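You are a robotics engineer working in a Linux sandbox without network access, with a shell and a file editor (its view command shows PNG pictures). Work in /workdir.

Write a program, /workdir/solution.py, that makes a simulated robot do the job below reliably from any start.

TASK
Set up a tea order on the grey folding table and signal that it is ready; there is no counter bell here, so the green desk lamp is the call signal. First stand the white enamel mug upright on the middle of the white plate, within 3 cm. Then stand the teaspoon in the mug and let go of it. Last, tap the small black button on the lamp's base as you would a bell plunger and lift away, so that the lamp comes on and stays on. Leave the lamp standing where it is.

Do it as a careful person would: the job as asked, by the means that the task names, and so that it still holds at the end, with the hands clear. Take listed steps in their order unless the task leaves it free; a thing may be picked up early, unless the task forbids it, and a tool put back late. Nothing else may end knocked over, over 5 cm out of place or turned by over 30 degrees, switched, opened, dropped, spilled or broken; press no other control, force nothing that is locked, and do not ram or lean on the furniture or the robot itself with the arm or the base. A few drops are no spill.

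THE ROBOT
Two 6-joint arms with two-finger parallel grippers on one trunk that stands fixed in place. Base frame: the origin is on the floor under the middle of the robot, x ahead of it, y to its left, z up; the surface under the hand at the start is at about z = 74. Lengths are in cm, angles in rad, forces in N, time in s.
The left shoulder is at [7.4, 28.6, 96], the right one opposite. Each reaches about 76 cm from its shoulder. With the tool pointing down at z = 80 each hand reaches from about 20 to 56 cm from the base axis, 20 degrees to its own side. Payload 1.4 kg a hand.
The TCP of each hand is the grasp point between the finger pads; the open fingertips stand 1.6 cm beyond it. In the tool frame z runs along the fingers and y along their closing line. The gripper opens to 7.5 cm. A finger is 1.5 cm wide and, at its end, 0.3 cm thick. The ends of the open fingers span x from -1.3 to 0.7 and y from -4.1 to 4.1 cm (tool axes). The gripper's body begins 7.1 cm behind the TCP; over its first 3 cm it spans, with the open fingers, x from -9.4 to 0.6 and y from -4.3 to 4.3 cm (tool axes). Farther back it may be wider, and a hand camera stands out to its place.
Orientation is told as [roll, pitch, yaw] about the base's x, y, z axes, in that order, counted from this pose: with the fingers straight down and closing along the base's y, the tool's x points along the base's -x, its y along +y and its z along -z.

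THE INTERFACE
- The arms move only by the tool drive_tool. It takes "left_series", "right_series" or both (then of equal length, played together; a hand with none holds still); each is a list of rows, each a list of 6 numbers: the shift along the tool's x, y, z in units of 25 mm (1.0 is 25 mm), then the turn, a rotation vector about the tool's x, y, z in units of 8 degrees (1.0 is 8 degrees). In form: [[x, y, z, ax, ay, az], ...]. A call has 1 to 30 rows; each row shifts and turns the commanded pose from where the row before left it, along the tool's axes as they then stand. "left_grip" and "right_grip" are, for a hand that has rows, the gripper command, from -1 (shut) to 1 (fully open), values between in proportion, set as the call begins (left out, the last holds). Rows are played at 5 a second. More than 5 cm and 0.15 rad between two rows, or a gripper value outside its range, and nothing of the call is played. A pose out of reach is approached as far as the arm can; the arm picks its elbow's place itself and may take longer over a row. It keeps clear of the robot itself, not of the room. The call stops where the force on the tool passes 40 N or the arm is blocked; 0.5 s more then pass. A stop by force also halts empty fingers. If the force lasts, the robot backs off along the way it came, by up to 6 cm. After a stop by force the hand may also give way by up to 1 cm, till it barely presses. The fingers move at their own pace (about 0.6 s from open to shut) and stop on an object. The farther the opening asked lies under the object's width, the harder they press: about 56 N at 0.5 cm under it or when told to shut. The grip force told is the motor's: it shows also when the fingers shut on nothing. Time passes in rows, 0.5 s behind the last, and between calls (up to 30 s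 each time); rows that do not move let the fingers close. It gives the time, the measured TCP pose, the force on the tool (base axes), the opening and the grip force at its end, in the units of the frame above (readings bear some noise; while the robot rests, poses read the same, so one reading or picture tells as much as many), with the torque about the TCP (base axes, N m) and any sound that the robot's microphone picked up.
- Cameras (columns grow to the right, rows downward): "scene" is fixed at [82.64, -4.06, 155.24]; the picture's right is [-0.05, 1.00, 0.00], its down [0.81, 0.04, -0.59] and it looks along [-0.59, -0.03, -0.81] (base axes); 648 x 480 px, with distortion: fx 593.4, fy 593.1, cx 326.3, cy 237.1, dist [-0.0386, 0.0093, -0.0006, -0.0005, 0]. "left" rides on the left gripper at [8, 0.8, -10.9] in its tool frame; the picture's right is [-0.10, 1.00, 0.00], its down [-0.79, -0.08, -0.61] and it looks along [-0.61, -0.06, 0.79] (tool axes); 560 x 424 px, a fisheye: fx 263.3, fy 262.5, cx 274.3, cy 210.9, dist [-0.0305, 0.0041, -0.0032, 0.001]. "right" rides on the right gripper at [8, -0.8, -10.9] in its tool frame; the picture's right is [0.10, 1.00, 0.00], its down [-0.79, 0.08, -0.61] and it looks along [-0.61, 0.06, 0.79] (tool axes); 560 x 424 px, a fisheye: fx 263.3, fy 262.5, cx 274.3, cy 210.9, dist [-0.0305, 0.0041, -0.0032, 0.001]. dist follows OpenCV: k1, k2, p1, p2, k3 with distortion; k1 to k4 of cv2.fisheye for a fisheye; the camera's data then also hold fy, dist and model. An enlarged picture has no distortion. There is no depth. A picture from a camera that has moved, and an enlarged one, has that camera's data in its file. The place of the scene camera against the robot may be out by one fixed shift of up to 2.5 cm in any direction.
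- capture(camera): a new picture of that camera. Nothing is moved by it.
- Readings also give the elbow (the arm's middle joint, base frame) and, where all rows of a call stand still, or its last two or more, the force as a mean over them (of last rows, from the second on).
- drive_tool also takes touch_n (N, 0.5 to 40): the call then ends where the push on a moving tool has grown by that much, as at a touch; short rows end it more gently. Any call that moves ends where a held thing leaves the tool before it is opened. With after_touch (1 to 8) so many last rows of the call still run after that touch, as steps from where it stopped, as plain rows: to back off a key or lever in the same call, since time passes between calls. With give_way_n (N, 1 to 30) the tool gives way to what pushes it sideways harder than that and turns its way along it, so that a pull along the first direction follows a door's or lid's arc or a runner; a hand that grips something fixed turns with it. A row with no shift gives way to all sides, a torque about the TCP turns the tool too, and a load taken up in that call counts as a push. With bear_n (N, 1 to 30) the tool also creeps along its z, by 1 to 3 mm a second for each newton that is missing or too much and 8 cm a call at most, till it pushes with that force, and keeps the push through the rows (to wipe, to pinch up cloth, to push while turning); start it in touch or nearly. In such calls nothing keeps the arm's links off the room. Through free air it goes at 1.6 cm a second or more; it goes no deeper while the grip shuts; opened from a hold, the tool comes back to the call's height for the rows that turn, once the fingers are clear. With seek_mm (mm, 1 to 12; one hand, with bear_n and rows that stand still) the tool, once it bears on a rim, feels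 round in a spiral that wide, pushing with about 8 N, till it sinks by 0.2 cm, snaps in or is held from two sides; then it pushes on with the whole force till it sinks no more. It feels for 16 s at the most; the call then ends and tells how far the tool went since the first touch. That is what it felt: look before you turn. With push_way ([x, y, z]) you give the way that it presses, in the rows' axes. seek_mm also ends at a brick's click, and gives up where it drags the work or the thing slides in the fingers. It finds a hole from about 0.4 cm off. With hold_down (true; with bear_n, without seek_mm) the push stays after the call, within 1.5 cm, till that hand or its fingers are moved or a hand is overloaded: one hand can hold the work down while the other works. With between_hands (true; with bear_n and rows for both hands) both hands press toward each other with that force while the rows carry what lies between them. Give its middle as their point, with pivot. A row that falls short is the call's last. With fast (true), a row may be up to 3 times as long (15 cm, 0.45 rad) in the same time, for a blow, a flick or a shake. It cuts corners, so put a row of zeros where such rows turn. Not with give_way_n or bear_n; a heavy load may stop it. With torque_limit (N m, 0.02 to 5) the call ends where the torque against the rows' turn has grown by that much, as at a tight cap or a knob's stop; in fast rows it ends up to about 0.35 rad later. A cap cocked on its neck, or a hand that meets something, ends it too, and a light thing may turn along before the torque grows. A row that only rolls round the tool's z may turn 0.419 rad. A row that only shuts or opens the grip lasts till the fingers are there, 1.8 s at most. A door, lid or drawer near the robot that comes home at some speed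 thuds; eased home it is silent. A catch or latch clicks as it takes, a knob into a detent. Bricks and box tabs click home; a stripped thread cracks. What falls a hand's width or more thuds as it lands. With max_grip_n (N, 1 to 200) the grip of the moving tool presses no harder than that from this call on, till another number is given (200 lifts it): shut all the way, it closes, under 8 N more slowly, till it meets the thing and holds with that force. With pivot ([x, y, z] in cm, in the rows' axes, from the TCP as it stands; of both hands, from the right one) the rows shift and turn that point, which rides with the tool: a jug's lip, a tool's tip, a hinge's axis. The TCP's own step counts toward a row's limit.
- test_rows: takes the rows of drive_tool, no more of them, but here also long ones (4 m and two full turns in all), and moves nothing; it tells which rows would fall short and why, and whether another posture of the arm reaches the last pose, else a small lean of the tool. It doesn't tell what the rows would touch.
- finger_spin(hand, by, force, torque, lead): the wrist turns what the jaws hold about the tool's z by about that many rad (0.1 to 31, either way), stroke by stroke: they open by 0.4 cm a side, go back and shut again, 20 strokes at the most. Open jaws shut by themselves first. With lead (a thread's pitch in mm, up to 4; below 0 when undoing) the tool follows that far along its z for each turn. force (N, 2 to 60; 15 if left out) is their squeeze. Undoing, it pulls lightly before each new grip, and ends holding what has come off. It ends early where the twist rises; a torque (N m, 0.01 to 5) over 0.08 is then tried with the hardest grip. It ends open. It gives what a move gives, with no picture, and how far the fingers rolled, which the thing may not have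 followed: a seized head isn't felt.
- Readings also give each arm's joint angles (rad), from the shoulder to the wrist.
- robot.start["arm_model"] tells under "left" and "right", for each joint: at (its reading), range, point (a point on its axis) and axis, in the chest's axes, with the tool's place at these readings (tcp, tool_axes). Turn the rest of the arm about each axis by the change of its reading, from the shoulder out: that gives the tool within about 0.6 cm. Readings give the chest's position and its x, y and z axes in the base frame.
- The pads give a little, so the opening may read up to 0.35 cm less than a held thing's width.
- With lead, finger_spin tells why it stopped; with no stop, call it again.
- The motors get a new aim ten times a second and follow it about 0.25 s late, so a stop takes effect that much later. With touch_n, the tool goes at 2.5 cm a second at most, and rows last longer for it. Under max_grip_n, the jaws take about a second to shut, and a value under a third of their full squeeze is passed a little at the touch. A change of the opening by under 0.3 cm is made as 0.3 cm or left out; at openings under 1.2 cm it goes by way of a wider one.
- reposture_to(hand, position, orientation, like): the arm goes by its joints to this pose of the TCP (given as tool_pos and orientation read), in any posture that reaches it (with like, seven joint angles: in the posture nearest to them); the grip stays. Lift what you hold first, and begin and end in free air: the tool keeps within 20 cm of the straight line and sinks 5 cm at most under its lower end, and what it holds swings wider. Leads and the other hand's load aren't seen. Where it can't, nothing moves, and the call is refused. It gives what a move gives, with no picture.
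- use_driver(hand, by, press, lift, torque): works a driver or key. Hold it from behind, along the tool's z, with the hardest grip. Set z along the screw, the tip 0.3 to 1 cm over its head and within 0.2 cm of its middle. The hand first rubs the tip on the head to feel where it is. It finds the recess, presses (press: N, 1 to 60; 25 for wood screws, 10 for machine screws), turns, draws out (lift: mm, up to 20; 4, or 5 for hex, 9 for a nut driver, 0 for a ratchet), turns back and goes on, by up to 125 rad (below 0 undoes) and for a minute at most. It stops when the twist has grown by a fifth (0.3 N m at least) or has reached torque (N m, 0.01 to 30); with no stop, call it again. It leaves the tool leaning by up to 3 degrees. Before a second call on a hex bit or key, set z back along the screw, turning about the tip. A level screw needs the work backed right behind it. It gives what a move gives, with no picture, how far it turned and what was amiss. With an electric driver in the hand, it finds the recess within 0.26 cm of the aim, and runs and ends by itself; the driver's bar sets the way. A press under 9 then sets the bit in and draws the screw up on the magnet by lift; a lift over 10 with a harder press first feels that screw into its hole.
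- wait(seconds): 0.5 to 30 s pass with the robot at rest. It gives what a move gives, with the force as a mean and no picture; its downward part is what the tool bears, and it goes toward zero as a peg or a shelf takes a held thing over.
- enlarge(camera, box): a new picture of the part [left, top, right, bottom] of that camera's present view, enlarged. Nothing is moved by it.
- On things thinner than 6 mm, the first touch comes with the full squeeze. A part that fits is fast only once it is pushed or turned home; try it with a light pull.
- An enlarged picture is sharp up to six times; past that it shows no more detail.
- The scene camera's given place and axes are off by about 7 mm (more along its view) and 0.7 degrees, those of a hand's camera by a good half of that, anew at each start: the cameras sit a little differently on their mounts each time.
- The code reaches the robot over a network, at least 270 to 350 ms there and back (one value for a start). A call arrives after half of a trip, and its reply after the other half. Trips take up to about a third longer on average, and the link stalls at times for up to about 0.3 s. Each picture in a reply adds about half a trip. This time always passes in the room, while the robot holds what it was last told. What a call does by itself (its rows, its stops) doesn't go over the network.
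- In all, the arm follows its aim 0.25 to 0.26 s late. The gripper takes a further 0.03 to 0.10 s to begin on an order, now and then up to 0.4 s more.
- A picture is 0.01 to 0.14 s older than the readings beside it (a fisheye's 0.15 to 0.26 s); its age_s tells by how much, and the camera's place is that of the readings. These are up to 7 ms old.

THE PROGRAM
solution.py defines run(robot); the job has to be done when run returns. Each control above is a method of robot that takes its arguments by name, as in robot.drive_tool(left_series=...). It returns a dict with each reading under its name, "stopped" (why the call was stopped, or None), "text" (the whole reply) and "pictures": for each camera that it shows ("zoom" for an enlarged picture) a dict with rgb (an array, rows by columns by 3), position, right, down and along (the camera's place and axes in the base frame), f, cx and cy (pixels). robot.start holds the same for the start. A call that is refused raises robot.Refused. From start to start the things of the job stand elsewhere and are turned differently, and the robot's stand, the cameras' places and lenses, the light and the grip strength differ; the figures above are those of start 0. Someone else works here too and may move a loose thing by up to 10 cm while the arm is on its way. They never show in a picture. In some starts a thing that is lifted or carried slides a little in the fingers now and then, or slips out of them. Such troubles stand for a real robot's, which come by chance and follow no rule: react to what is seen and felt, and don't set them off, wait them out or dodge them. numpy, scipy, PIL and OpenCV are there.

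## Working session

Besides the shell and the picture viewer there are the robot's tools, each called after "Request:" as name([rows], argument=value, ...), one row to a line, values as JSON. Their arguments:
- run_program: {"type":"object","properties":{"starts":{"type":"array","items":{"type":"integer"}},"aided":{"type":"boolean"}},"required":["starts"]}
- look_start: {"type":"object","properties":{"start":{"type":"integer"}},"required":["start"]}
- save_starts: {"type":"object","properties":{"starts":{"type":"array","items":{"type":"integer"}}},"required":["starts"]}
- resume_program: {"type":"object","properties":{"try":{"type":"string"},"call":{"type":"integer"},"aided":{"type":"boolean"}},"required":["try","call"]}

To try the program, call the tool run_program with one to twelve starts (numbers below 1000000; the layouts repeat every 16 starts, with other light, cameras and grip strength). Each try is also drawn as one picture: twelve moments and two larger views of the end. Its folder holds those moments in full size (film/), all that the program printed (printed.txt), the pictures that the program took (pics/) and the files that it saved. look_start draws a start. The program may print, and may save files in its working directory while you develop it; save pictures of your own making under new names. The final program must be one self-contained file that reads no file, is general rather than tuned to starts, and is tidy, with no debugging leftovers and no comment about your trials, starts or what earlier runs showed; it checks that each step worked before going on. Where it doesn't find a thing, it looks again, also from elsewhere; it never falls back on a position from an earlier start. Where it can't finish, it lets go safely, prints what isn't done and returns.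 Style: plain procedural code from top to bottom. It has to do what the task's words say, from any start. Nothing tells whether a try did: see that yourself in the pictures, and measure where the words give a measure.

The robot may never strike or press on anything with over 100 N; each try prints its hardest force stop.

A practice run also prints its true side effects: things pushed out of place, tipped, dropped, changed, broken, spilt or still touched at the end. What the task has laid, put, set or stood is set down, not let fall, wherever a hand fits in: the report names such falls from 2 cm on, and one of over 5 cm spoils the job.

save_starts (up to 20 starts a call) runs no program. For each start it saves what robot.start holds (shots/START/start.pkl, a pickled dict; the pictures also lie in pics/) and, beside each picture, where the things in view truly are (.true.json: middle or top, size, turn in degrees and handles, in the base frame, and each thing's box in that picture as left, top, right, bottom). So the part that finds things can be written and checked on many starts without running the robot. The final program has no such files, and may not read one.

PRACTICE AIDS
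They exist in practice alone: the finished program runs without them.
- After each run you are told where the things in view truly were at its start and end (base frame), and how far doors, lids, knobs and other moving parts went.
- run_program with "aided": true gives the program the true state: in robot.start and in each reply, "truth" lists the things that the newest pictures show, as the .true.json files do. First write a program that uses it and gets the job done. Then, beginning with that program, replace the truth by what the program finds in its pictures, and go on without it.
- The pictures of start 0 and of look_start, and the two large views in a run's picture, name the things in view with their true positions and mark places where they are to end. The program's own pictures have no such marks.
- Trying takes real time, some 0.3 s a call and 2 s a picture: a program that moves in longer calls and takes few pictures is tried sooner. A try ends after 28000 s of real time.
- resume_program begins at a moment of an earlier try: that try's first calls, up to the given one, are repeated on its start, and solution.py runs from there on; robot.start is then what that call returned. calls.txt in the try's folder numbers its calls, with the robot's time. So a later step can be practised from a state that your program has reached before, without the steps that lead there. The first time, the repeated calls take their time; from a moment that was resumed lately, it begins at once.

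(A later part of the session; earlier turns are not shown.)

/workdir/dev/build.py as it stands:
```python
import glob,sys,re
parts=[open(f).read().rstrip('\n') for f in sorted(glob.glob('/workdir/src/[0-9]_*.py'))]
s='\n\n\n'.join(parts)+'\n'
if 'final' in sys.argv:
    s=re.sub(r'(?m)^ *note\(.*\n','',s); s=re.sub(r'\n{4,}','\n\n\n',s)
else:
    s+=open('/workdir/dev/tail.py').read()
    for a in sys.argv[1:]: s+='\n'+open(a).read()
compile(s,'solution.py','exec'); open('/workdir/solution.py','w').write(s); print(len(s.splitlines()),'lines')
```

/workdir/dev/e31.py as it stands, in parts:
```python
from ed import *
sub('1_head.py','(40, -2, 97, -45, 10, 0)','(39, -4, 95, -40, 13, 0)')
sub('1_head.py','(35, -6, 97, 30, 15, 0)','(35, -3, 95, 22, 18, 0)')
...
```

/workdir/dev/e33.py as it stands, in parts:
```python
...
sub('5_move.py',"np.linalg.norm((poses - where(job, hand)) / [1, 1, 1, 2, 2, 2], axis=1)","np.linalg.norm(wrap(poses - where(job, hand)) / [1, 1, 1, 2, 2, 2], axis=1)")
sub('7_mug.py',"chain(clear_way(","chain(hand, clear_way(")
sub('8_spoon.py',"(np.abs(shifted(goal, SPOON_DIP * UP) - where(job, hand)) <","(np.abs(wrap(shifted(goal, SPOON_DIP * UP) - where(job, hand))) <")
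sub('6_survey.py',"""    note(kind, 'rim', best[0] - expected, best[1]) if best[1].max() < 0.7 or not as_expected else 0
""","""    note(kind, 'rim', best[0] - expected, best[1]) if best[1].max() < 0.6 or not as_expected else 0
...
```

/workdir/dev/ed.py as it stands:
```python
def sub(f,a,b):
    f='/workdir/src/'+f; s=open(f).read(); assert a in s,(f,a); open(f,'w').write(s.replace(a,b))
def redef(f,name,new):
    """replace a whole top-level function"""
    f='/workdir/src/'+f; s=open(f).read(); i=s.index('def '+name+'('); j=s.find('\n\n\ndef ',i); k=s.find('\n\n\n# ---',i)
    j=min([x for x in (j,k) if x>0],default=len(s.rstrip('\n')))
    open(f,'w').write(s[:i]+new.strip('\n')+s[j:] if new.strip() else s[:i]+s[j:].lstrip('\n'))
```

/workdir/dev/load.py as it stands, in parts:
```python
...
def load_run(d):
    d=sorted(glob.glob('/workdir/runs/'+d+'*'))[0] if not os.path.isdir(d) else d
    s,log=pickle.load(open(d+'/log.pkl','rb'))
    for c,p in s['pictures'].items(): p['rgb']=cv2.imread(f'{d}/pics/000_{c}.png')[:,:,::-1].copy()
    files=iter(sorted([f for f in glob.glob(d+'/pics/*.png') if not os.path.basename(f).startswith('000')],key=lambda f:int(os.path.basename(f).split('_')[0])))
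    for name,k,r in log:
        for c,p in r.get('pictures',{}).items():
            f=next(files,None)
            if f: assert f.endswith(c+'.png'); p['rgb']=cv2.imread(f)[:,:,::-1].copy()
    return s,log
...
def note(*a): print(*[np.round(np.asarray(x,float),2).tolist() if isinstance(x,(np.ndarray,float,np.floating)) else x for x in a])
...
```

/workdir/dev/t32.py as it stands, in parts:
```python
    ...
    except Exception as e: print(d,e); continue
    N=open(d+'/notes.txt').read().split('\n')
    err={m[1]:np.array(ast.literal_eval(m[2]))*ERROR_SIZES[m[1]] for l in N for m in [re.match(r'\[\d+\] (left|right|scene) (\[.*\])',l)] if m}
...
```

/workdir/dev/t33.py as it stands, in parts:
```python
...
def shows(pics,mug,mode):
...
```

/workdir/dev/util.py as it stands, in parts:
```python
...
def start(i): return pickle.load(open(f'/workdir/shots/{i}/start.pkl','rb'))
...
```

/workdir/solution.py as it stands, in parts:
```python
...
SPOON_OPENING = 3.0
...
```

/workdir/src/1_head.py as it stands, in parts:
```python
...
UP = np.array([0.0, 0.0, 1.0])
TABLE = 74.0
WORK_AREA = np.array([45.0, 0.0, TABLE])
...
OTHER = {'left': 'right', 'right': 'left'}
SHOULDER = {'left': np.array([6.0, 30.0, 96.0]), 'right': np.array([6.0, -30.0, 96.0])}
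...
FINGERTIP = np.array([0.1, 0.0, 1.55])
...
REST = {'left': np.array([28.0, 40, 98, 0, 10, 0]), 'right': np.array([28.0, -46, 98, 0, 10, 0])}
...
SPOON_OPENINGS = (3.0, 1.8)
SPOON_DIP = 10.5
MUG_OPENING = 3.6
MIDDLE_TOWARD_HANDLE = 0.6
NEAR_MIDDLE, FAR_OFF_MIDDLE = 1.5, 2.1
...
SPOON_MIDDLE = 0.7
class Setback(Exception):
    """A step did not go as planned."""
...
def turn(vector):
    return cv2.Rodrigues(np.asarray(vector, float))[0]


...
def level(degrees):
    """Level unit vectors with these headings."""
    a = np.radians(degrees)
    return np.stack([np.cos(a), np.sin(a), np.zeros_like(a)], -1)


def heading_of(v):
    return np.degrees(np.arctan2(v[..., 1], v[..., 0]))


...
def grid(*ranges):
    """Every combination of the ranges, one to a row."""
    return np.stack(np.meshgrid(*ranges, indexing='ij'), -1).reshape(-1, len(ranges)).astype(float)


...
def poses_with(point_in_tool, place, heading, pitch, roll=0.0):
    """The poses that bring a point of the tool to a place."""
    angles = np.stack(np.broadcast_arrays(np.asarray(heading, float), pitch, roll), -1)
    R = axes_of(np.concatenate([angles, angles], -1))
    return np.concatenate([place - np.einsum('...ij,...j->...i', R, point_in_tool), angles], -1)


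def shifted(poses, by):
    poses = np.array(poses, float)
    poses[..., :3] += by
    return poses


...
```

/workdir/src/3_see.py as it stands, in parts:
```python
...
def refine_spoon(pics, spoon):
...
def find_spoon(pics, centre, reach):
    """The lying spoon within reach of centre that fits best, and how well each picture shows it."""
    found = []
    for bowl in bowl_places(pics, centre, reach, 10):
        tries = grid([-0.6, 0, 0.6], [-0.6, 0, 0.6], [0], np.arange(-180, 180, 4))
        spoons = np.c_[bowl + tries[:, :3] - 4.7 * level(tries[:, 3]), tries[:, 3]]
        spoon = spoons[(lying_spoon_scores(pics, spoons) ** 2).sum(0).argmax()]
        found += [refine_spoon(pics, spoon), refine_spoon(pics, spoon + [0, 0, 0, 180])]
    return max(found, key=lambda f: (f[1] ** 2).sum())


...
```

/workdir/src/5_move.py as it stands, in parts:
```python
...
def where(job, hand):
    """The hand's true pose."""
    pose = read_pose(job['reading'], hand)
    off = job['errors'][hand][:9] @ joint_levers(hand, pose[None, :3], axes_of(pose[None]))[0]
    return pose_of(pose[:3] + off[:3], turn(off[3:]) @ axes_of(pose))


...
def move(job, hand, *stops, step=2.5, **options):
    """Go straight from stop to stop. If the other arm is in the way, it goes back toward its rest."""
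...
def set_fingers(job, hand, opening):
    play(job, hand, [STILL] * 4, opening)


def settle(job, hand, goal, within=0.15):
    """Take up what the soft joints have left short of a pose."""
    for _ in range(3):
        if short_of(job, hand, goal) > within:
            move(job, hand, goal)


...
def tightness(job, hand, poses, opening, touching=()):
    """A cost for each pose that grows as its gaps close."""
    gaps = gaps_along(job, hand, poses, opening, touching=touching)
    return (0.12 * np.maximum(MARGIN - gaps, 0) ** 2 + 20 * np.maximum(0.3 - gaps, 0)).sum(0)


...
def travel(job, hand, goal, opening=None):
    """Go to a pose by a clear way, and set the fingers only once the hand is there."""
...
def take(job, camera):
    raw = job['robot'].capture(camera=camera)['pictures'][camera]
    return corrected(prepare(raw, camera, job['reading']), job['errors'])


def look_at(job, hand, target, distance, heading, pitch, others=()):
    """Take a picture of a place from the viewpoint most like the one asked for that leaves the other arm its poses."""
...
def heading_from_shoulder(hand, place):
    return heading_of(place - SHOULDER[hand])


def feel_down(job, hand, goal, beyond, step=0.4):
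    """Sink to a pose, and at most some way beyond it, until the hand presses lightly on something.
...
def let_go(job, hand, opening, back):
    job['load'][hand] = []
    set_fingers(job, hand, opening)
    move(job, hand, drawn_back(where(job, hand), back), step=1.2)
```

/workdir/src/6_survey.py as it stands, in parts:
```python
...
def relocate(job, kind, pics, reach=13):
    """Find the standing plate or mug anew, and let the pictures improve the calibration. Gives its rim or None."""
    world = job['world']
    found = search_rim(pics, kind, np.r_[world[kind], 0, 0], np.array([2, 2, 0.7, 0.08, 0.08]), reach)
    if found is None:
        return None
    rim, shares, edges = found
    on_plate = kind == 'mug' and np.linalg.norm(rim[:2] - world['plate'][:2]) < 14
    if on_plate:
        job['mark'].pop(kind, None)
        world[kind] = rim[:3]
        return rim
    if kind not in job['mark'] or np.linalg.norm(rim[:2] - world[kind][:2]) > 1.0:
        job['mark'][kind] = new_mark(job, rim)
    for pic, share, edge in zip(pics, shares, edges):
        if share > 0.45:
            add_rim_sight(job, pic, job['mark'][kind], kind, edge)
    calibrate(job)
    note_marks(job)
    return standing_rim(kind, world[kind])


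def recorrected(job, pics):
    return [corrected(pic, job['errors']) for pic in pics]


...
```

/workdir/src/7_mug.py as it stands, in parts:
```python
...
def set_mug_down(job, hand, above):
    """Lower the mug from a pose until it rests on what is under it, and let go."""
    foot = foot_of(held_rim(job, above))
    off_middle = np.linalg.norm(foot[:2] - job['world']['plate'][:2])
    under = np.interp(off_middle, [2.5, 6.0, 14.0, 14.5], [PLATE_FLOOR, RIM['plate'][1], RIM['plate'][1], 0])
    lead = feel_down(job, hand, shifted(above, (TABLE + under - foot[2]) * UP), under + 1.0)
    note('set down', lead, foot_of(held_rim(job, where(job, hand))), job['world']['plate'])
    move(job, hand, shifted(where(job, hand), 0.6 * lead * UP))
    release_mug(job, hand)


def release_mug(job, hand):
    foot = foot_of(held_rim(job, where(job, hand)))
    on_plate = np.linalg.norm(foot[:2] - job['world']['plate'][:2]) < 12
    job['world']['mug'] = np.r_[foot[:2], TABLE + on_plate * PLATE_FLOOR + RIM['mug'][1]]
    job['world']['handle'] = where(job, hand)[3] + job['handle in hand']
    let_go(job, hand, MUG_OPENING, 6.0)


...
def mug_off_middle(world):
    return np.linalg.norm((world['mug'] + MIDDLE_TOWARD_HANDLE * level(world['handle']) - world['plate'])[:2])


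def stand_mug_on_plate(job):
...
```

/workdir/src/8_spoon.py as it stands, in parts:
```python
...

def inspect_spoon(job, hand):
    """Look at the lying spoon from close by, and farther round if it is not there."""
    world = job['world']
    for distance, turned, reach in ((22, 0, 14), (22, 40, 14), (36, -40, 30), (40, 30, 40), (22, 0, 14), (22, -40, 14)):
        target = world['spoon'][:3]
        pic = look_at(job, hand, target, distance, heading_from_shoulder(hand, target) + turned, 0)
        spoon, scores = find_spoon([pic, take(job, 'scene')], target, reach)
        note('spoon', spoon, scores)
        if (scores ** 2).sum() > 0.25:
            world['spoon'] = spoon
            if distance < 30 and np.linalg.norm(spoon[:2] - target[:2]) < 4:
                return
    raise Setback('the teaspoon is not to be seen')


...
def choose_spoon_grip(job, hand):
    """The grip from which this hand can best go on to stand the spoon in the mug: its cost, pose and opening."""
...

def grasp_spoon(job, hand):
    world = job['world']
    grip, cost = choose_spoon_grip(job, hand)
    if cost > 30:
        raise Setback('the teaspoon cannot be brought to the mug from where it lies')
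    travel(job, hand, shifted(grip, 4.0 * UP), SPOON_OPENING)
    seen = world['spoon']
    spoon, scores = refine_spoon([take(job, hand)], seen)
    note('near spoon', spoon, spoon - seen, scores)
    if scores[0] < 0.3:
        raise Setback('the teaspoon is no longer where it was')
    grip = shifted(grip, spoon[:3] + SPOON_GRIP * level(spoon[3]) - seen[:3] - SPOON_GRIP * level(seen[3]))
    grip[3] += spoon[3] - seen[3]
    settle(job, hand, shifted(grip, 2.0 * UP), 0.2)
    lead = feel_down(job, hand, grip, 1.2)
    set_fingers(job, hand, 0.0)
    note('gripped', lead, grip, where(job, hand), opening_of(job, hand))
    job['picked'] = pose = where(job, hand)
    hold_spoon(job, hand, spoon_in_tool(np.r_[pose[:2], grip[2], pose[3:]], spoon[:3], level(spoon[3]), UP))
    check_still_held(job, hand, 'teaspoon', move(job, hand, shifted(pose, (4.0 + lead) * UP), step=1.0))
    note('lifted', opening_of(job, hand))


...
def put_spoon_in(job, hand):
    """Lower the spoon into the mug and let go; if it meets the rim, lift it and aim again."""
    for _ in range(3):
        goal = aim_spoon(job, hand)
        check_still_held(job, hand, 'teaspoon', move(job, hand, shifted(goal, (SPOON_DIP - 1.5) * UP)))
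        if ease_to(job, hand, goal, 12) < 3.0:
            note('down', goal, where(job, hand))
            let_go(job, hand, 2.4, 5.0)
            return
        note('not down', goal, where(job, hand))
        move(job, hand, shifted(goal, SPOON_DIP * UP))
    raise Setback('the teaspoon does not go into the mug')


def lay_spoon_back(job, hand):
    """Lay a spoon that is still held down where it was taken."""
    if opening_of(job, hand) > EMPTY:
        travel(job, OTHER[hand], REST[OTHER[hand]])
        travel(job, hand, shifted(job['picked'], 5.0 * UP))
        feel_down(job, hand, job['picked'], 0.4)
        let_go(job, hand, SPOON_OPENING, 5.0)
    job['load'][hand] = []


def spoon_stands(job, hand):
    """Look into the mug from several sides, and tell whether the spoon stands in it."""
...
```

```bash
cd /workdir && python3 - <<'E'
import sys; sys.path.insert(0,'dev')
from ed import *
sub('1_head.py',"SPOON_DIP = 10.5\n","SPOON_DIP = 10.5\nSPOON_BOWL = 4.7\n")
sub('3_see.py',"4.7 * level(tries[:, 3])","SPOON_BOWL * level(tries[:, 3])")
redef('8_spoon.py','inspect_spoon','''
def search_spoon(world, pics, reach):
    """The spoon, on the table within reach of its last place or else on the plate, and how well it shows."""
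    found = [find_spoon(pics, np.r_[world['spoon'][:2], TABLE + SPOON_MIDDLE], reach)]
    if np.linalg.norm(world['spoon'][:2] - world['plate'][:2]) < reach + 5:
        found.append(find_spoon(pics, world['plate'], 11))
    on_plate = [np.linalg.norm(spoon[:2] - world['plate'][:2]) < 9.5 for spoon, _ in found]
    note('spoon', *[x for f in found for x in f])
    return max(((spoon, (scores ** 2).sum() * (on == i)) for i, ((spoon, scores), on) in enumerate(zip(found, on_plate))),
               key=lambda f: f[1])


def inspect_spoon(job, hand):
    """Look at the lying spoon from close by, and farther round if it is not there."""
    world = job['world']
    for distance, turned, reach in ((22, 0, 14), (22, 40, 14), (36, -40, 30), (40, 30, 40), (22, 0, 14), (22, -40, 14)):
        target = world['spoon'][:3]
        pic = look_at(job, hand, target, distance, heading_from_shoulder(hand, target) + turned, 0)
        spoon, score = search_spoon(world, [pic, take(job, 'scene')], reach)
        if score > 0.25:
            world['spoon'] = spoon
            if distance < 30 and np.linalg.norm(spoon[:2] - target[:2]) < 4:
                return
    raise Setback('the teaspoon is not to be seen')
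''')
s=open('src/8_spoon.py').read()
a=s.index("def grasp_spoon"); b=s.index("    settle(job, hand, shifted(grip, 2.0 * UP), 0.2)")
s=s[:a]+'''def slide_spoon_clear(job, hand):
    """Set the shut fingertips in the bowl of a spoon that lies too close to the plate or the lamp, and draw it away."""
    world = job['world']
    spoon = world['spoon']
    away = min((spoon[:2] - world[name][:2] for name in ('plate', 'lamp')), key=np.linalg.norm)
    bowl = spoon[:3] + SPOON_BOWL * level(spoon[3]) - 0.4 * UP
    poses = poses_with(FINGERTIP, bowl, *grid(np.arange(-90, 91, 15), [0, 15]).T)
    pose = poses[tightness(job, hand, poses, 0.0, touching=('table',)).argmin()]
    travel(job, hand, shifted(pose, 4.0 * UP), 0.0)
    feel_down(job, hand, pose, 1.6)
    move(job, hand, shifted(where(job, hand), 6.0 * level(heading_of(away))), step=0.6)
    move(job, hand, shifted(where(job, hand), 6.0 * UP))


def grasp_spoon(job, hand):
    world = job['world']
    cost, grip, opening = choose_spoon_grip(job, hand)
    note('spoon grip', cost, grip, opening)
    if cost > 12:
        slide_spoon_clear(job, hand)
        raise Setback('the teaspoon lay too close to something to be gripped')
    travel(job, hand, shifted(grip, 4.0 * UP), opening)
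    seen = world['spoon']
    spoon, scores = refine_spoon([take(job, hand)], seen)
    note('near spoon', spoon, spoon - seen, scores)
    if scores[0] < 0.3:
        raise Setback('the teaspoon is no longer where it was')
    turned = spoon[3] - seen[3]
    grip = np.r_[spoon[:3] + turn(np.radians(turned) * UP) @ (grip[:3] - seen[:3]), grip[3] + turned, grip[4:]]
'''+s[b:]
s=s.replace("lead = feel_down(job, hand, grip, 1.2)","lead = feel_down(job, hand, grip, 1.8)").replace("let_go(job, hand, SPOON_OPENING, 5.0)","let_go(job, hand, 2.4, 5.0)")
open('src/8_spoon.py','w').write(s)
E
grep -n "def stand_spoon_in_mug" -A26 src/8_spoon.py
```

```text
199:def stand_spoon_in_mug(job):
200-    world = job['world']
201-    world['spoon'] = find_spoon(recorrected(job, job['pics']), WORK_AREA + SPOON_MIDDLE * UP, 36)[0]
202-    for _ in range(9):
203-        hand = min(REST, key=lambda hand: choose_spoon_grip(job, hand)[1])
204-        try:
205-            travel(job, OTHER[hand], REST[OTHER[hand]])
206-            inspect_spoon(job, hand)
207-            grasp_spoon(job, hand)
208-            put_spoon_in(job, hand)
209-        except Setback as setback:
210-            print('Trying the teaspoon again:', setback)
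211-            if job['load'][hand]:
212-                lay_spoon_back(job, hand)
213-        stands = spoon_stands(job, OTHER[hand])
214-        if mug_off_middle(world) > FAR_OFF_MIDDLE:
215-            world.pop('spoon stands', None)
216-            stand_mug_on_plate(job)
217-            stands = stands and spoon_stands(job, OTHER[hand])
218-        if stands:
219-            return
220-    raise Setback('the teaspoon does not stand in the mug')
```

```bash
cd /workdir && python3 - <<'E'
import sys; sys.path.insert(0,'dev')
from ed import *
redef('8_spoon.py','search_spoon','''
def search_spoon(world, pics, reach):
    """The spoon, on the table within reach of its last place or on the plate, and how well it shows."""
    spoon, scores = find_spoon(pics, np.r_[world['spoon'][:2], TABLE + SPOON_MIDDLE], reach)
    note('spoon', spoon, scores)
    if off_plate_middle(world, world['spoon']) < reach + 10:
        higher, higher_scores = find_spoon(pics, world['plate'], 11)
        note('spoon on plate', higher, higher_scores)
        better = off_plate_middle(world, spoon) < 9.5 or np.linalg.norm(higher_scores) > np.linalg.norm(scores)
        if better and off_plate_middle(world, higher) < 9.5:
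            spoon, scores = higher, higher_scores
    return spoon, np.linalg.norm(scores)
''')
sub('8_spoon.py',"if score > 0.25:","if score > 0.5:")
sub('8_spoon.py',"""def grasp_spoon(job, hand):
    world = job['world']
    cost, grip, opening = choose_spoon_grip(job, hand)
    note('spoon grip', cost, grip, opening)
    if cost > 12:
        slide_spoon_clear(job, hand)
        raise Setback('the teaspoon lay too close to something to be gripped')
    travel(job, hand, shifted(grip, 4.0 * UP), opening)
    seen = world['spoon']
""","""def grasp_spoon(job, hand, grip, opening):
    travel(job, hand, shifted(grip, 4.0 * UP), opening)
    seen = job['world']['spoon']
""")
redef('8_spoon.py','stand_spoon_in_mug','''
def move_spoon(job, hand):
    """Take the spoon to the mug, or draw it clear if it lies too tight. Tells whether it was taken."""
    cost, grip, opening = choose_spoon_grip(job, hand)
    note('spoon grip', cost, grip, opening)
    if cost > 12:
        slide_spoon_clear(job, hand)
        return False
    grasp_spoon(job, hand, grip, opening)
    put_spoon_in(job, hand)
    return True


def hand_for_spoon(job):
    return min(REST, key=lambda hand: choose_spoon_grip(job, hand)[0]
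               + np.linalg.norm(job['world']['spoon'][:3] - SHOULDER[hand]) / 100)


def stand_spoon_in_mug(job):
    world = job['world']
    world['spoon'] = find_spoon(recorrected(job, job['pics']), WORK_AREA + SPOON_MIDDLE * UP, 36)[0]
    for _ in range(12):
        hand = hand_for_spoon(job)
        try:
            travel(job, OTHER[hand], REST[OTHER[hand]])
            inspect_spoon(job, hand)
            if choose_spoon_grip(job, OTHER[hand])[0] + 2 < choose_spoon_grip(job, hand)[0] or not move_spoon(job, hand):
                continue
        except Setback as setback:
            print('Trying the teaspoon again:', setback)
            if job['load'][hand]:
                lay_spoon_back(job, hand)
        stands = spoon_stands(job, OTHER[hand])
        if mug_off_middle(world) > FAR_OFF_MIDDLE:
            world.pop('spoon stands', None)
            stand_mug_on_plate(job)
            stands = stands and spoon_stands(job, OTHER[hand])
        if stands:
            return
    raise Setback('the teaspoon does not stand in the mug')
''')
sub('6_survey.py',"def recorrected(job, pics):",'''def off_plate_middle(world, place):
    return np.linalg.norm(place[:2] - world['plate'][:2])


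def recorrected(job, pics):''')
sub('6_survey.py',"""    on_plate = kind == 'mug' and np.linalg.norm(rim[:2] - world['plate'][:2]) < 14
    if on_plate:""","""    if kind == 'mug' and off_plate_middle(world, rim) < 14:""")
sub('7_mug.py',"off_middle = np.linalg.norm(foot[:2] - job['world']['plate'][:2])","off_middle = off_plate_middle(job['world'], foot)")
sub('7_mug.py',"on_plate = np.linalg.norm(foot[:2] - job['world']['plate'][:2]) < 12","on_plate = off_plate_middle(job['world'], foot) < 12")
sub('7_mug.py',"return np.linalg.norm((world['mug'] + MIDDLE_TOWARD_HANDLE * level(world['handle']) - world['plate'])[:2])","return off_plate_middle(world, world['mug'] + MIDDLE_TOWARD_HANDLE * level(world['handle']))")
E
cat > dev/p_drop.py <<'E'
# practice only: the first carry lets the spoon fall at a random place on or beside the plate; the lamp is skipped
_put = put_spoon_in
def put_spoon_in(job, hand):
    if job.get('dropped'): return _put(job, hand)
    job['dropped'] = True
    w = job['world']; rng = np.random.default_rng(int(abs(job['robot'].start['left_tool_pos'][0] * 1000 + job['errors']['left'][0] * 1e6)))
    pose = where(job, hand); a = heading_of(pose[:3] - w['plate']) + rng.uniform(-40, 40); r = rng.choice([7.0, 8.0, 10.5, 11.0])
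    want = a + 90 + rng.uniform(-20, 20); h = pose[3] + (want - pose[3] + 90) % 180 - 90
    goal = poses_with(job['hold'][0], w['plate'] + r * level(a) + 3.5 * UP, h, pose[4])
    note('DROP at r', r)
    travel(job, hand, goal)
    set_fingers(job, hand, 2.0); set_fingers(job, hand, 0.0)
    raise Setback('dropped')
def switch_lamp_on(job): pass
E
python3 dev/build.py dev/p_drop.py
```

```text
1602 lines
```

Request:
run_program(starts=[64,66,67,69,71,74,75,79], aided=true)

```text
start 64: the program ran to its end; ended at 693 s after 309 calls; force stops 0; side effects: none; picture: runs/022_start64/film.png
truly, at the start (base frame, cm): enamel mug middle [54.6, -20.8, 78.0], turned -90.0 degrees; side plate middle [34.6, -20.0, 75.0], turned -73.0 degrees; teaspoon middle [23.9, 15.1, 74.7], turned -93.0 degrees; lamp button middle [54.2, 12.3, 76.6], slid to -0.0 (shut 0.0, open 0.3); lamp gooseneck middle [60.7, 8.2, 96.7], turned to -0.0 degrees (shut -70.0, open 70.0); lamp neck middle [59.5, 13.7, 91.3], turned to 0.2 degrees (shut -35.0, open 30.0); lamp shade middle [62.7, 1.4, 97.9], turned to 0.0 degrees (shut -50.0, open 40.0); desk lamp middle [59.2, 10.3, 80.8], turned -90.0 degrees
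truly, at the end (base frame, cm): enamel mug middle [35.0, -20.7, 78.6], turned -81.0 degrees; side plate middle [34.6, -20.0, 75.0], turned -73.0 degrees; teaspoon middle [27.9, -11.6, 74.7], turned -152.0 degrees; lamp button middle [54.2, 12.3, 76.6], slid to -0.0 (shut 0.0, open 0.3); lamp neck middle [59.5, 13.7, 91.3], turned to 0.2 degrees (shut -35.0, open 30.0); packet of labels middle [60.8, 23.6, 74.6], turned -90.0 degrees
truly, parts that move: lamp button slides from 0 (shut) to 3 (open) mm: -0 at the start, -0 to -0 on the way, -0 at the end; lamp gooseneck turns from -70 (shut) to 70 (open) degrees: -0 at the start, -0 to -0 on the way, -0 at the end; lamp neck turns from -35 (shut) to 30 (open) degrees: 0.2 at the start, 0.2 to 0.2 on the way, 0.2 at the end; lamp shade turns from -50 (shut) to 40 (open) degrees: 0 at the start, 0 to 0 on the way, 0 at the end; locking tongue turns from 0 (shut) to 60 (open) degrees: -6 at the start, -6 to -6 on the way, -6 at the end; locking tab turns from 0 (shut) to 90 (open) degrees: -0 at the start, -0 to -0 on the way, -0 at the end
Trying the mug again: the mug is no longer where it was
Done: mug on the plate
Trying the teaspoon again: dropped
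Trying the teaspoon again: the teaspoon is no longer where it was
Trying the teaspoon again: the teaspoon is no longer where it was
Trying the teaspoon again: the teaspoon is no longer where it was
Trying the teaspoon again: the teaspoon is no longer where it was
Trying the teaspoon again: the teaspoon is no longer where it was
Not done: teaspoon in the mug, lamp on (the teaspoon does not stand in the mug)

start 66: the program ran to its end; ended at 840 s after 413 calls; force stops 0; side effects: none; picture: runs/022_start66/film.png
truly, at the start (base frame, cm): enamel mug middle [50.8, -11.9, 78.0], turned -90.0 degrees; side plate middle [31.9, -2.9, 75.0], turned -170.0 degrees; teaspoon middle [30.8, 26.8, 74.7], turned 140.0 degrees; lamp button middle [49.2, 17.3, 76.6], slid to -0.0 (shut 0.0, open 0.3); lamp gooseneck middle [55.7, 13.2, 96.7], turned to -0.0 degrees (shut -70.0, open 70.0); lamp neck middle [54.5, 18.7, 91.3], turned to 0.2 degrees (shut -35.0, open 30.0); lamp shade middle [57.7, 6.4, 97.9], turned to 0.0 degrees (shut -50.0, open 40.0); desk lamp middle [54.2, 15.3, 80.8], turned -90.0 degrees; packet of labels middle [55.8, 28.6, 74.6], turned -90.0 degrees; pencil eraser middle [62.5, 28.1, 74.8], turned -98.0 degrees
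truly, at the end (base frame, cm): enamel mug middle [32.3, -3.8, 78.6], turned -82.0 degrees; side plate middle [31.9, -2.9, 75.0], turned -170.0 degrees; teaspoon middle [28.6, 2.7, 76.3], turned -169.0 degrees; lamp button middle [49.2, 17.3, 76.6], slid to -0.0 (shut 0.0, open 0.3); lamp neck middle [54.5, 18.7, 91.3], turned to 0.2 degrees (shut -35.0, open 30.0); packet of labels middle [55.8, 28.6, 74.6], turned -90.0 degrees; lamp gooseneck middle [55.7, 13.2, 96.7], turned to -0.0 degrees (shut -70.0, open 70.0); desk lamp middle [54.2, 15.3, 80.8], turned -90.0 degrees; pencil eraser middle [62.5, 28.1, 74.8], turned -98.0 degrees; lamp shade middle [57.7, 6.4, 97.9], turned to 0.0 degrees (shut -50.0, open 40.0)
truly, parts that move: lamp button slides from 0 (shut) to 3 (open) mm: -0 at the start, -0 to -0 on the way, -0 at the end; lamp gooseneck turns from -70 (shut) to 70 (open) degrees: -0 at the start, -0 to -0 on the way, -0 at the end; lamp neck turns from -35 (shut) to 30 (open) degrees: 0.2 at the start, 0.2 to 0.2 on the way, 0.2 at the end; lamp shade turns from -50 (shut) to 40 (open) degrees: 0 at the start, 0 to 0 on the way, 0 at the end; locking tongue turns from 0 (shut) to 60 (open) degrees: -6 at the start, -6 to -6 on the way, -6 at the end; locking tab turns from 0 (shut) to 90 (open) degrees: -0 at the start, -0 to -0 on the way, -0 at the end
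Done: mug on the plate
Trying the teaspoon again: dropped
Trying the teaspoon again: the teaspoon is not to be seen
Trying the teaspoon again: the teaspoon is not to be seen
Trying the teaspoon again: the teaspoon is not to be seen
Trying the teaspoon again: the teaspoon is not to be seen
Trying the teaspoon again: the teaspoon is not to be seen
Trying the teaspoon again: the teaspoon is not to be seen
Trying the teaspoon again: the teaspoon is not to be seen
Trying the teaspoon again: the teaspoon is not to be seen
Trying the teaspoon again: the teaspoon is not to be seen
Trying the teaspoon again: the teaspoon is not to be seen
Trying the teaspoon again: the teaspoon is not to be seen
Not done: teaspoon in the mug, lamp on (the teaspoon does not stand in the mug)

start 67: the program ran to its end; ended at 839 s after 426 calls; force stops 0; side effects: none; picture: runs/022_start67/film.png
truly, at the start (base frame, cm): enamel mug middle [64.5, -9.0, 78.0], turned -90.0 degrees; side plate middle [44.8, -12.8, 75.0], turned -88.0 degrees; teaspoon middle [36.1, 5.5, 74.7], turned 46.0 degrees; lamp button middle [54.2, 17.3, 76.6], slid to -0.0 (shut 0.0, open 0.3); lamp gooseneck middle [60.7, 13.2, 96.7], turned to -0.0 degrees (shut -70.0, open 70.0); lamp neck middle [59.5, 18.7, 91.3], turned to 0.2 degrees (shut -35.0, open 30.0); lamp shade middle [62.7, 6.4, 97.9], turned to 0.0 degrees (shut -50.0, open 40.0); desk lamp middle [59.2, 15.3, 80.8], turned -90.0 degrees
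truly, at the end (base frame, cm): enamel mug middle [44.6, -17.3, 78.6], turned -93.0 degrees; side plate middle [44.3, -17.0, 75.0], turned -90.0 degrees; teaspoon middle [22.7, 9.1, 74.8], turned -8.0 degrees; lamp button middle [54.2, 17.3, 76.6], slid to -0.0 (shut 0.0, open 0.3); lamp neck middle [59.5, 18.7, 91.3], turned to 0.2 degrees (shut -35.0, open 30.0); packet of labels middle [60.8, 28.6, 74.6], turned -90.0 degrees; lamp gooseneck middle [60.7, 13.2, 96.7], turned to -0.0 degrees (shut -70.0, open 70.0)
truly, parts that move: lamp button slides from 0 (shut) to 3 (open) mm: -0 at the start, -0 to -0 on the way, -0 at the end; lamp gooseneck turns from -70 (shut) to 70 (open) degrees: -0 at the start, -0 to -0 on the way, -0 at the end; lamp neck turns from -35 (shut) to 30 (open) degrees: 0.2 at the start, 0.2 to 0.2 on the way, 0.2 at the end; lamp shade turns from -50 (shut) to 40 (open) degrees: 0 at the start, 0 to 0 on the way, 0 at the end
Done: mug on the plate
Trying the teaspoon again: the teaspoon is no longer where it was
Trying the teaspoon again: dropped
Trying the teaspoon again: the teaspoon did not come along: stopped in row 7 (right hand): the held thing left the tool; the commanded pose is now the measured one
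Trying the teaspoon again: the right hand did not arrive: stopped in row 7 (right hand): the held thing left the tool; the commanded pose is now the measured one
Trying the teaspoon again: the teaspoon is not to be seen
Trying the teaspoon again: the teaspoon is not to be seen
Trying the teaspoon again: the teaspoon is not to be seen
Trying the teaspoon again: the teaspoon is not to be seen
Trying the teaspoon again: the teaspoon is not to be seen
Not done: teaspoon in the mug, lamp on (the teaspoon does not stand in the mug)

start 69: the program ran to its end; ended at 336 s after 184 calls; force stops 0; side effects: none; picture: runs/022_start69/film.png
truly, at the start (base frame, cm): enamel mug middle [60.8, -21.6, 78.0], turned -90.0 degrees; side plate middle [43.5, -15.4, 75.0], turned -98.0 degrees; teaspoon middle [30.7, 25.4, 74.7], turned 55.0 degrees; lamp button middle [54.2, 17.3, 76.6], slid to -0.0 (shut 0.0, open 0.3); lamp gooseneck middle [60.7, 13.2, 96.7], turned to -0.0 degrees (shut -70.0, open 70.0); lamp neck middle [59.5, 18.7, 91.3], turned to 0.2 degrees (shut -35.0, open 30.0); lamp shade middle [62.7, 6.4, 97.9], turned to 0.0 degrees (shut -50.0, open 40.0); desk lamp middle [59.2, 15.3, 80.8], turned -90.0 degrees
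truly, at the end (base frame, cm): enamel mug middle [44.2, -16.0, 78.6], turned -82.0 degrees; side plate middle [43.5, -15.4, 75.0], turned -98.0 degrees; teaspoon middle [44.7, -16.0, 80.3], turned 118.0 degrees; lamp button middle [54.2, 17.3, 76.6], slid to -0.0 (shut 0.0, open 0.3); lamp neck middle [59.5, 18.7, 91.3], turned to 0.2 degrees (shut -35.0, open 30.0); packet of labels middle [60.8, 28.6, 74.6], turned -90.0 degrees; lamp gooseneck middle [60.7, 13.2, 96.7], turned to -0.0 degrees (shut -70.0, open 70.0); desk lamp middle [59.2, 15.3, 80.8], turned -90.0 degrees
truly, parts that move: lamp button slides from 0 (shut) to 3 (open) mm: -0 at the start, -0 to -0 on the way, -0 at the end; lamp gooseneck turns from -70 (shut) to 70 (open) degrees: -0 at the start, -0 to -0 on the way, -0 at the end; lamp neck turns from -35 (shut) to 30 (open) degrees: 0.2 at the start, 0.2 to 0.2 on the way, 0.2 at the end; lamp shade turns from -50 (shut) to 40 (open) degrees: 0 at the start, 0 to 0 on the way, 0 at the end; locking tongue turns from 0 (shut) to 60 (open) degrees: -6 at the start, -6 to -6 on the way, -6 at the end; locking tab turns from 0 (shut) to 90 (open) degrees: -0 at the start, -0 to -0 on the way, -0 at the end
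Done: mug on the plate
Trying the teaspoon again: dropped
Trying the teaspoon again: the teaspoon is no longer where it was
Done: teaspoon in the mug
Done: lamp on

start 71: the program ran to its end; ended at 322 s after 177 calls; force stops 0; side effects: none; picture: runs/022_start71/film.png
truly, at the start (base frame, cm): enamel mug middle [54.8, -18.8, 78.0], turned -90.0 degrees; side plate middle [34.8, -8.0, 75.0], turned 63.0 degrees; teaspoon middle [39.8, 20.3, 74.7], turned -157.0 degrees; lamp button middle [54.2, 22.3, 76.6], slid to -0.0 (shut 0.0, open 0.3); lamp gooseneck middle [60.7, 18.2, 96.7], turned to -0.0 degrees (shut -70.0, open 70.0); lamp neck middle [59.5, 23.7, 91.3], turned to 0.2 degrees (shut -35.0, open 30.0); lamp shade middle [62.7, 11.4, 97.9], turned to 0.0 degrees (shut -50.0, open 40.0); desk lamp middle [59.2, 20.3, 80.8], turned -90.0 degrees; packet of labels middle [60.8, 33.6, 74.6], turned -90.0 degrees
truly, at the end (base frame, cm): enamel mug middle [34.9, -8.6, 78.6], turned -78.0 degrees; side plate middle [34.8, -8.0, 75.0], turned 63.0 degrees; teaspoon middle [36.1, -5.8, 80.5], turned -150.0 degrees; lamp button middle [54.2, 22.3, 76.6], slid to -0.0 (shut 0.0, open 0.3); lamp neck middle [59.5, 23.7, 91.3], turned to 0.2 degrees (shut -35.0, open 30.0); lamp gooseneck middle [60.7, 18.2, 96.7], turned to -0.0 degrees (shut -70.0, open 70.0); packet of labels middle [60.8, 33.6, 74.6], turned -90.0 degrees; desk lamp middle [59.2, 20.3, 80.8], turned -90.0 degrees; lamp shade middle [62.7, 11.4, 97.9], turned to 0.0 degrees (shut -50.0, open 40.0)
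truly, parts that move: lamp button slides from 0 (shut) to 3 (open) mm: -0 at the start, -0 to -0 on the way, -0 at the end; lamp gooseneck turns from -70 (shut) to 70 (open) degrees: -0 at the start, -0 to -0 on the way, -0 at the end; lamp neck turns from -35 (shut) to 30 (open) degrees: 0.2 at the start, 0.2 to 0.2 on the way, 0.2 at the end; lamp shade turns from -50 (shut) to 40 (open) degrees: 0 at the start, 0 to 0 on the way, 0 at the end; locking tongue turns from 0 (shut) to 60 (open) degrees: -6 at the start, -6 to -6 on the way, -6 at the end; locking tab turns from 0 (shut) to 90 (open) degrees: -0 at the start, -0 to -0 on the way, -0 at the end
Done: mug on the plate
Trying the teaspoon again: dropped
Trying the teaspoon again: the teaspoon did not come along: stopped in row 7 (left hand): the held thing left the tool; the commanded pose is now the measured one
Done: teaspoon in the mug
Done: lamp on

start 74: the program ran to its end; ended at 322 s after 169 calls; force stops 0; side effects: none; picture: runs/022_start74/film.png
truly, at the start (base frame, cm): enamel mug middle [57.5, -23.3, 78.0], turned -90.0 degrees; side plate middle [33.3, -12.5, 75.0], turned 116.0 degrees; teaspoon middle [41.3, 16.4, 74.7], turned -93.0 degrees; lamp button middle [54.2, 12.3, 76.6], slid to -0.0 (shut 0.0, open 0.3); lamp gooseneck middle [60.7, 8.2, 96.7], turned to -0.0 degrees (shut -70.0, open 70.0); lamp neck middle [59.5, 13.7, 91.3], turned to 0.2 degrees (shut -35.0, open 30.0); lamp shade middle [62.7, 1.4, 97.9], turned to 0.0 degrees (shut -50.0, open 40.0); desk lamp middle [59.2, 10.3, 80.8], turned -90.0 degrees
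truly, at the end (base frame, cm): enamel mug middle [33.5, -13.2, 78.6], turned -81.0 degrees; side plate middle [33.3, -12.5, 75.0], turned 116.0 degrees; teaspoon middle [36.1, -11.3, 81.2], turned -169.0 degrees; lamp button middle [54.2, 12.3, 76.6], slid to -0.0 (shut 0.0, open 0.3); lamp neck middle [59.5, 13.7, 91.3], turned to 0.2 degrees (shut -35.0, open 30.0); packet of labels middle [60.8, 23.6, 74.6], turned -90.0 degrees
truly, parts that move: lamp button slides from 0 (shut) to 3 (open) mm: -0 at the start, -0 to -0 on the way, -0 at the end; lamp gooseneck turns from -70 (shut) to 70 (open) degrees: -0 at the start, -0 to -0 on the way, -0 at the end; lamp neck turns from -35 (shut) to 30 (open) degrees: 0.2 at the start, 0.2 to 0.2 on the way, 0.2 at the end; lamp shade turns from -50 (shut) to 40 (open) degrees: 0 at the start, 0 to 0 on the way, 0 at the end; locking tongue turns from 0 (shut) to 60 (open) degrees: -6 at the start, -6 to -6 on the way, -6 at the end
Done: mug on the plate
Trying the teaspoon again: dropped
Done: teaspoon in the mug
Done: lamp on

start 75: the program ran to its end; ended at 290 s after 156 calls; force stops 0; side effects: none; picture: runs/022_start75/film.png
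truly, at the start (base frame, cm): enamel mug middle [59.3, -17.6, 78.0], turned -90.0 degrees; side plate middle [40.2, -6.5, 75.0], turned 111.0 degrees; teaspoon middle [41.8, 15.5, 74.7], turned -7.0 degrees; lamp button middle [54.2, 22.3, 76.6], slid to -0.0 (shut 0.0, open 0.3); lamp gooseneck middle [60.7, 18.2, 96.7], turned to -0.0 degrees (shut -70.0, open 70.0); lamp neck middle [59.5, 23.7, 91.3], turned to 0.2 degrees (shut -35.0, open 30.0); lamp shade middle [62.7, 11.4, 97.9], turned to 0.0 degrees (shut -50.0, open 40.0); desk lamp middle [59.2, 20.3, 80.8], turned -90.0 degrees; packet of labels middle [60.8, 33.6, 74.6], turned -90.0 degrees
truly, at the end (base frame, cm): enamel mug middle [40.4, -7.2, 78.6], turned -83.0 degrees; side plate middle [40.2, -6.5, 75.0], turned 112.0 degrees; teaspoon middle [39.4, -8.2, 80.8], turned 69.0 degrees; lamp button middle [54.2, 22.3, 76.6], slid to -0.0 (shut 0.0, open 0.3); lamp neck middle [59.5, 23.7, 91.3], turned to 0.2 degrees (shut -35.0, open 30.0); lamp gooseneck middle [60.7, 18.2, 96.7], turned to -0.0 degrees (shut -70.0, open 70.0); packet of labels middle [60.8, 33.6, 74.6], turned -90.0 degrees; desk lamp middle [59.2, 20.3, 80.8], turned -90.0 degrees; lamp shade middle [62.7, 11.4, 97.9], turned to 0.0 degrees (shut -50.0, open 40.0)
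truly, parts that move: lamp button slides from 0 (shut) to 3 (open) mm: -0 at the start, -0 to -0 on the way, -0 at the end; lamp gooseneck turns from -70 (shut) to 70 (open) degrees: -0 at the start, -0 to -0 on the way, -0 at the end; lamp neck turns from -35 (shut) to 30 (open) degrees: 0.2 at the start, 0.2 to 0.2 on the way, 0.2 at the end; lamp shade turns from -50 (shut) to 40 (open) degrees: 0 at the start, 0 to 0 on the way, 0 at the end; locking tongue turns from 0 (shut) to 60 (open) degrees: -6 at the start, -6 to -6 on the way, -6 at the end; locking tab turns from 0 (shut) to 90 (open) degrees: -0 at the start, -0 to -0 on the way, -0 at the end
Done: mug on the plate
Trying the teaspoon again: the right hand did not arrive: out of reach
Done: teaspoon in the mug
Done: lamp on

start 79: the program ran to its end; ended at 278 s after 154 calls; force stops 0; side effects: none; picture: runs/022_start79/film.png
truly, at the start (base frame, cm): enamel mug middle [52.9, -18.5, 78.0], turned -90.0 degrees; side plate middle [33.3, -0.7, 75.0], turned -67.0 degrees; teaspoon middle [34.0, 28.1, 74.7], turned -174.0 degrees; lamp button middle [54.2, 22.3, 76.6], slid to -0.0 (shut 0.0, open 0.3); lamp gooseneck middle [60.7, 18.2, 96.7], turned to -0.0 degrees (shut -70.0, open 70.0); lamp neck middle [59.5, 23.7, 91.3], turned to 0.2 degrees (shut -35.0, open 30.0); lamp shade middle [62.7, 11.4, 97.9], turned to 0.0 degrees (shut -50.0, open 40.0); desk lamp middle [59.2, 20.3, 80.8], turned -90.0 degrees
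truly, at the end (base frame, cm): enamel mug middle [33.3, -1.9, 78.6], turned -80.0 degrees; side plate middle [33.3, -0.7, 75.0], turned -67.0 degrees; teaspoon middle [35.3, 1.5, 81.1], turned -146.0 degrees; lamp button middle [54.2, 22.3, 76.6], slid to -0.0 (shut 0.0, open 0.3); lamp neck middle [59.5, 23.7, 91.3], turned to 0.2 degrees (shut -35.0, open 30.0); lamp gooseneck middle [60.7, 18.2, 96.7], turned to -0.0 degrees (shut -70.0, open 70.0); packet of labels middle [60.8, 33.6, 74.6], turned -90.0 degrees; desk lamp middle [59.2, 20.3, 80.8], turned -90.0 degrees
truly, parts that move: lamp button slides from 0 (shut) to 3 (open) mm: -0 at the start, -0 to -0 on the way, -0 at the end; lamp gooseneck turns from -70 (shut) to 70 (open) degrees: -0 at the start, -0 to -0 on the way, -0 at the end; lamp neck turns from -35 (shut) to 30 (open) degrees: 0.2 at the start, 0.2 to 0.2 on the way, 0.2 at the end; lamp shade turns from -50 (shut) to 40 (open) degrees: 0 at the start, 0 to 0 on the way, 0 at the end; locking tongue turns from 0 (shut) to 60 (open) degrees: -6 at the start, -6 to -6 on the way, -6 at the end; locking tab turns from 0 (shut) to 90 (open) degrees: -0 at the start, -0 to -0 on the way, -0 at the end
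Done: mug on the plate
Trying the teaspoon again: the left hand did not arrive: out of reach
Done: teaspoon in the mug
Done: lamp on
```

```bash
cd /workdir && cat > dev/sp.py <<'E'
from load import *
import re
# notes after the drop, with the spoon's true place
d=sorted(glob.glob('/workdir/runs/'+sys.argv[1]+'*'))[0]; s,log=pickle.load(open(d+'/log.pkl','rb')); a,b=int(sys.argv[2]),int(sys.argv[3]); last=None
for l in open(d+'/notes.txt'):
    m=re.match(r'\[(\d+)\] (.*)',l)
    if not m or not a<=int(m[1])<=b or re.match('spoon shows|left|right|scene|world|watch|lifted',m[2]): continue
    t=[t for t in log[int(m[1])-1][2].get('truth',[]) if 'teaspoon' in t['name']]; t=(t[0]['centre'],t[0]['yaw'],t[0].get('tilt')) if t else last
    print(re.sub(r'(\.\d)\d(?=.*\] \[)',r'\1',l.strip())[:110].replace(', ',' '),'' if t==last else 'TRUE %s'%(t,)); last=t
E
for s in 64 66 67; do grep -h DROP runs/022_start$s/notes.txt; done; python3 dev/sp.py 022_start64 95 190
```

```text
[111] DROP at r 11.0
[91] DROP at r 7.0
[124] DROP at r 8.0
[97] spoon [22.2 15.3 74.7 -93.7] [0.73 0.28] TRUE ([23.9, 15.1, 74.7], -93.0, 0)
[97] spoon grip 3.93 [22.45 18.38 75.54 86.25 10.0 0.0] 3.0 
[100] near spoon [22.1 15.3 74.7 -92.8] [-0.1 0.0 0.0 0.9] [0.84] 
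[110] gripped 1.0 [22.2 18.3 75.5 87.1 10.0 0.0] [21.83 18.38 75.73 87.17 10.01 0.51] 0.69 TRUE ([23.1, 15.2, 74.7], -93.0, 7)
[111] DROP at r 11.0 TRUE ([23.3, 15.0, 76.2], -92.0, 9)
[127] spoon [30.9 5.2 74.7 -51.1] [0.38 0.01] TRUE ([27.9, -11.6, 74.7], -152.0, 13)
[130] spoon [40.8 17.9 74.7 -132.0] [0.04 0.53] 
[133] spoon [40.8 17.9 74.7 -130.4] [0.01 0.56] 
[133] spoon on plate [26.7 -11.3 75.9 203.0] [0.37 0.06] 
[136] spoon [40.7 17.9 74.7 229.2] [0.0 0.53] 
[136] spoon on plate [35.2 -9.5 75.9 -20.0] [0.29 0.27] 
[139] spoon [40.8 17.9 74.7 229.7] [0.01 0.55] 
[139] spoon grip 0.23 [43.41 20.92 75.36 49.75 -25.0 0.0] 3.0 
[142] near spoon [39.8 17.8 74.7 240.2] [-1.0 -0.0 0.0 10.5] [0.06] 
[155] spoon [40.7 18.0 74.7 227.5] [0.0 0.5] 
[155] spoon grip 15.72 [40.52 17.77 75.45 47.5 25.0 0.0] 3.0 
[171] spoon [40.8 18.0 74.7 -132.5] [0.0 0.51] 
[171] spoon grip 22.2 [40.62 17.79 75.45 47.5 25.0 0.0] 3.0 
[186] spoon [40.7 17.8 74.7 230.0] [0.01 0.55] 
[186] spoon grip 0.23 [43.25 20.91 75.36 50.09 -25.0 0.0] 3.0 
[189] near spoon [39.6 17.8 74.7 242.2] [-1.1 0.0 0.0 12.1] [0.08] 
```

```bash
cd /workdir && python3 dev/sp.py 022_start66 91 128 | cut -c1-120; python3 dev/sp.py 022_start67 124 260 | cut -c1-135
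```

```text
[91] DROP at r 7.0 TRUE ([30.6, 26.6, 77.8], 139.0, 5)
[107] spoon [42.3 24.4 74.7 167.9] [0.29 0.0] TRUE ([28.6, 2.7, 76.3], -169.0, 20)
[110] spoon [40.8 33.3 74.7 28.0] [0.24 0.03] 
[113] spoon [41.1 -2.2 74.7 265.2] [0.0 0.34] 
[113] spoon on plate [41.8 -2.4 75.9 -93.4] [0.02 0.33] 
[116] spoon [58.0 28.9 74.7 180.3] [0.43 0.0] 
[116] spoon on plate [27.0 3.2 75.9 178.7] [0.34 0.11] 
[119] spoon [41.4 24.7 74.7 168.0] [0.3 0.0] 
[122] spoon [37.4 17.5 74.7 128.0] [0.26 0.0] 
[124] DROP at r 8.0 TRUE ([44.5, 4.5, 77.2], 34.0, 3)
[141] spoon [47.0 -5.4 74.7 -74.1] [0.09 0.4] TRUE ([41.8, -5.5, 76.7], 24.0, 22)
[141] spoon on plate [47.3 -6.6 75.9 -74.2] [0.1 0.4] 
[144] spoon [47.0 -5.4 74.7 -73.4] [0.0 0.43] 
[144] spoon on plate [47.3 -6.4 75.9 -74.2] [0.0 0.43] 
[147] spoon [47.2 -6.3 74.7 285.4] [0.06 0.41] 
[147] spoon on plate [47.4 -7.3 75.9 284.9] [0.05 0.41] 
[150] spoon [41.5 -4.3 74.7 23.1] [0.49 0.11] 
[150] spoon on plate [41.4 -5.1 75.9 21.4] [0.51 0.22] 
[153] spoon [41.4 -5.0 74.7 22.2] [0.47 0.1] 
[153] spoon on plate [41.6 -5.1 75.9 21.4] [0.52 0.18] 
[153] spoon grip 1.94 [37.83 -6.66 76.45 21.41 40.0 0.0] 3.0 
[156] near spoon [42.7 -4.7 75.9 19.6] [1.0 0.3 0.0 -1.7] [0.49] 
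[167] gripped 1.1 [38.8 -6.1 76.4 19.6 40.0 0.0] [39.52 -5.96 76.1 20.48 41.66 -1.23] 2.58 TRUE ([42.7, -5.7, 76.7], 15.0, 30)
[168] STOP stopped in row 7 (right hand): the held thing left the tool; the commanded TRUE ([41.5, -6.2, 78.5], 10.0, 92)
[186] mug rim [0.1 -4.4 0.0 -0.0 0.0] [0.76 0.76] TRUE ([42.9, -6.1, 74.7], 7.0, 18)
[197] plate rim [-0.6 -3.7 -0.4 0.0 0.0] [0.93 0.24 0.38] 
[197] empty mug shows 0.03 
[197] mug stands [44.2 -15.9 82.5] [43.71 -16.89 75.9] 0.6 
[201] spoon [42.4 -6.0 74.7 5.3] [0.73 0.47] 
[201] spoon on plate [41.8 -6.3 75.9 4.6] [0.71 0.19] 
[201] spoon grip 6.29 [36.67 -6.61 75.45 5.34 25.0 0.0] 1.8 
[204] near spoon [42.9 -5.7 74.7 7.0] [0.5 0.3 0.0 1.7] [0.38] 
[214] gripped 1.0 [37.2 -6.4 75.4 7.0 25.0 0.0] [37.41 -6.38 75.66 6.7 25.4 0.0] 0.75 TRUE ([43.1, -5.8, 74.7], 7.0, 19)
[216] STOP stopped in row 7 (right hand): the held thing left the tool; the commanded TRUE ([30.4, -0.2, 75.1], -13.0, 175)
[229] spoon [30.7 -0.9 74.7 -13.8] [0.02 0.51] TRUE ([30.3, -0.1, 74.8], -14.0, 176)
[229] spoon on plate [53.7 -19.2 75.9 -100.0] [0.01 0.34] 
[232] spoon [30.0 0.0 74.7 345.3] [0.66 0.28] 
[232] spoon on plate [53.9 -18.4 75.9 -101.9] [0.23 0.34] 
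[232] spoon grip 25.66 [29.7 0.1 75.54 -14.66 10.0 0.0] 3.0 
[238] held 0.54 [-0.54 0.83 -2.91] 0 
[248] spoon [27.5 2.9 74.7 -12.9] [0.41 0.25] TRUE ([27.9, 2.9, 74.8], -12.0, 176)
[248] spoon on plate [40.6 -26.9 75.9 -14.4] [0.04 0.32] 
[251] spoon [27.6 3.0 74.7 -12.9] [0.61 0.23] 
[251] spoon on plate [50.4 -30.5 75.9 129.6] [0.4 0.04] 
[251] spoon grip 30.0 None None 
[257] held 0.51 [-1.01 0.85 -2.71] 0 
```

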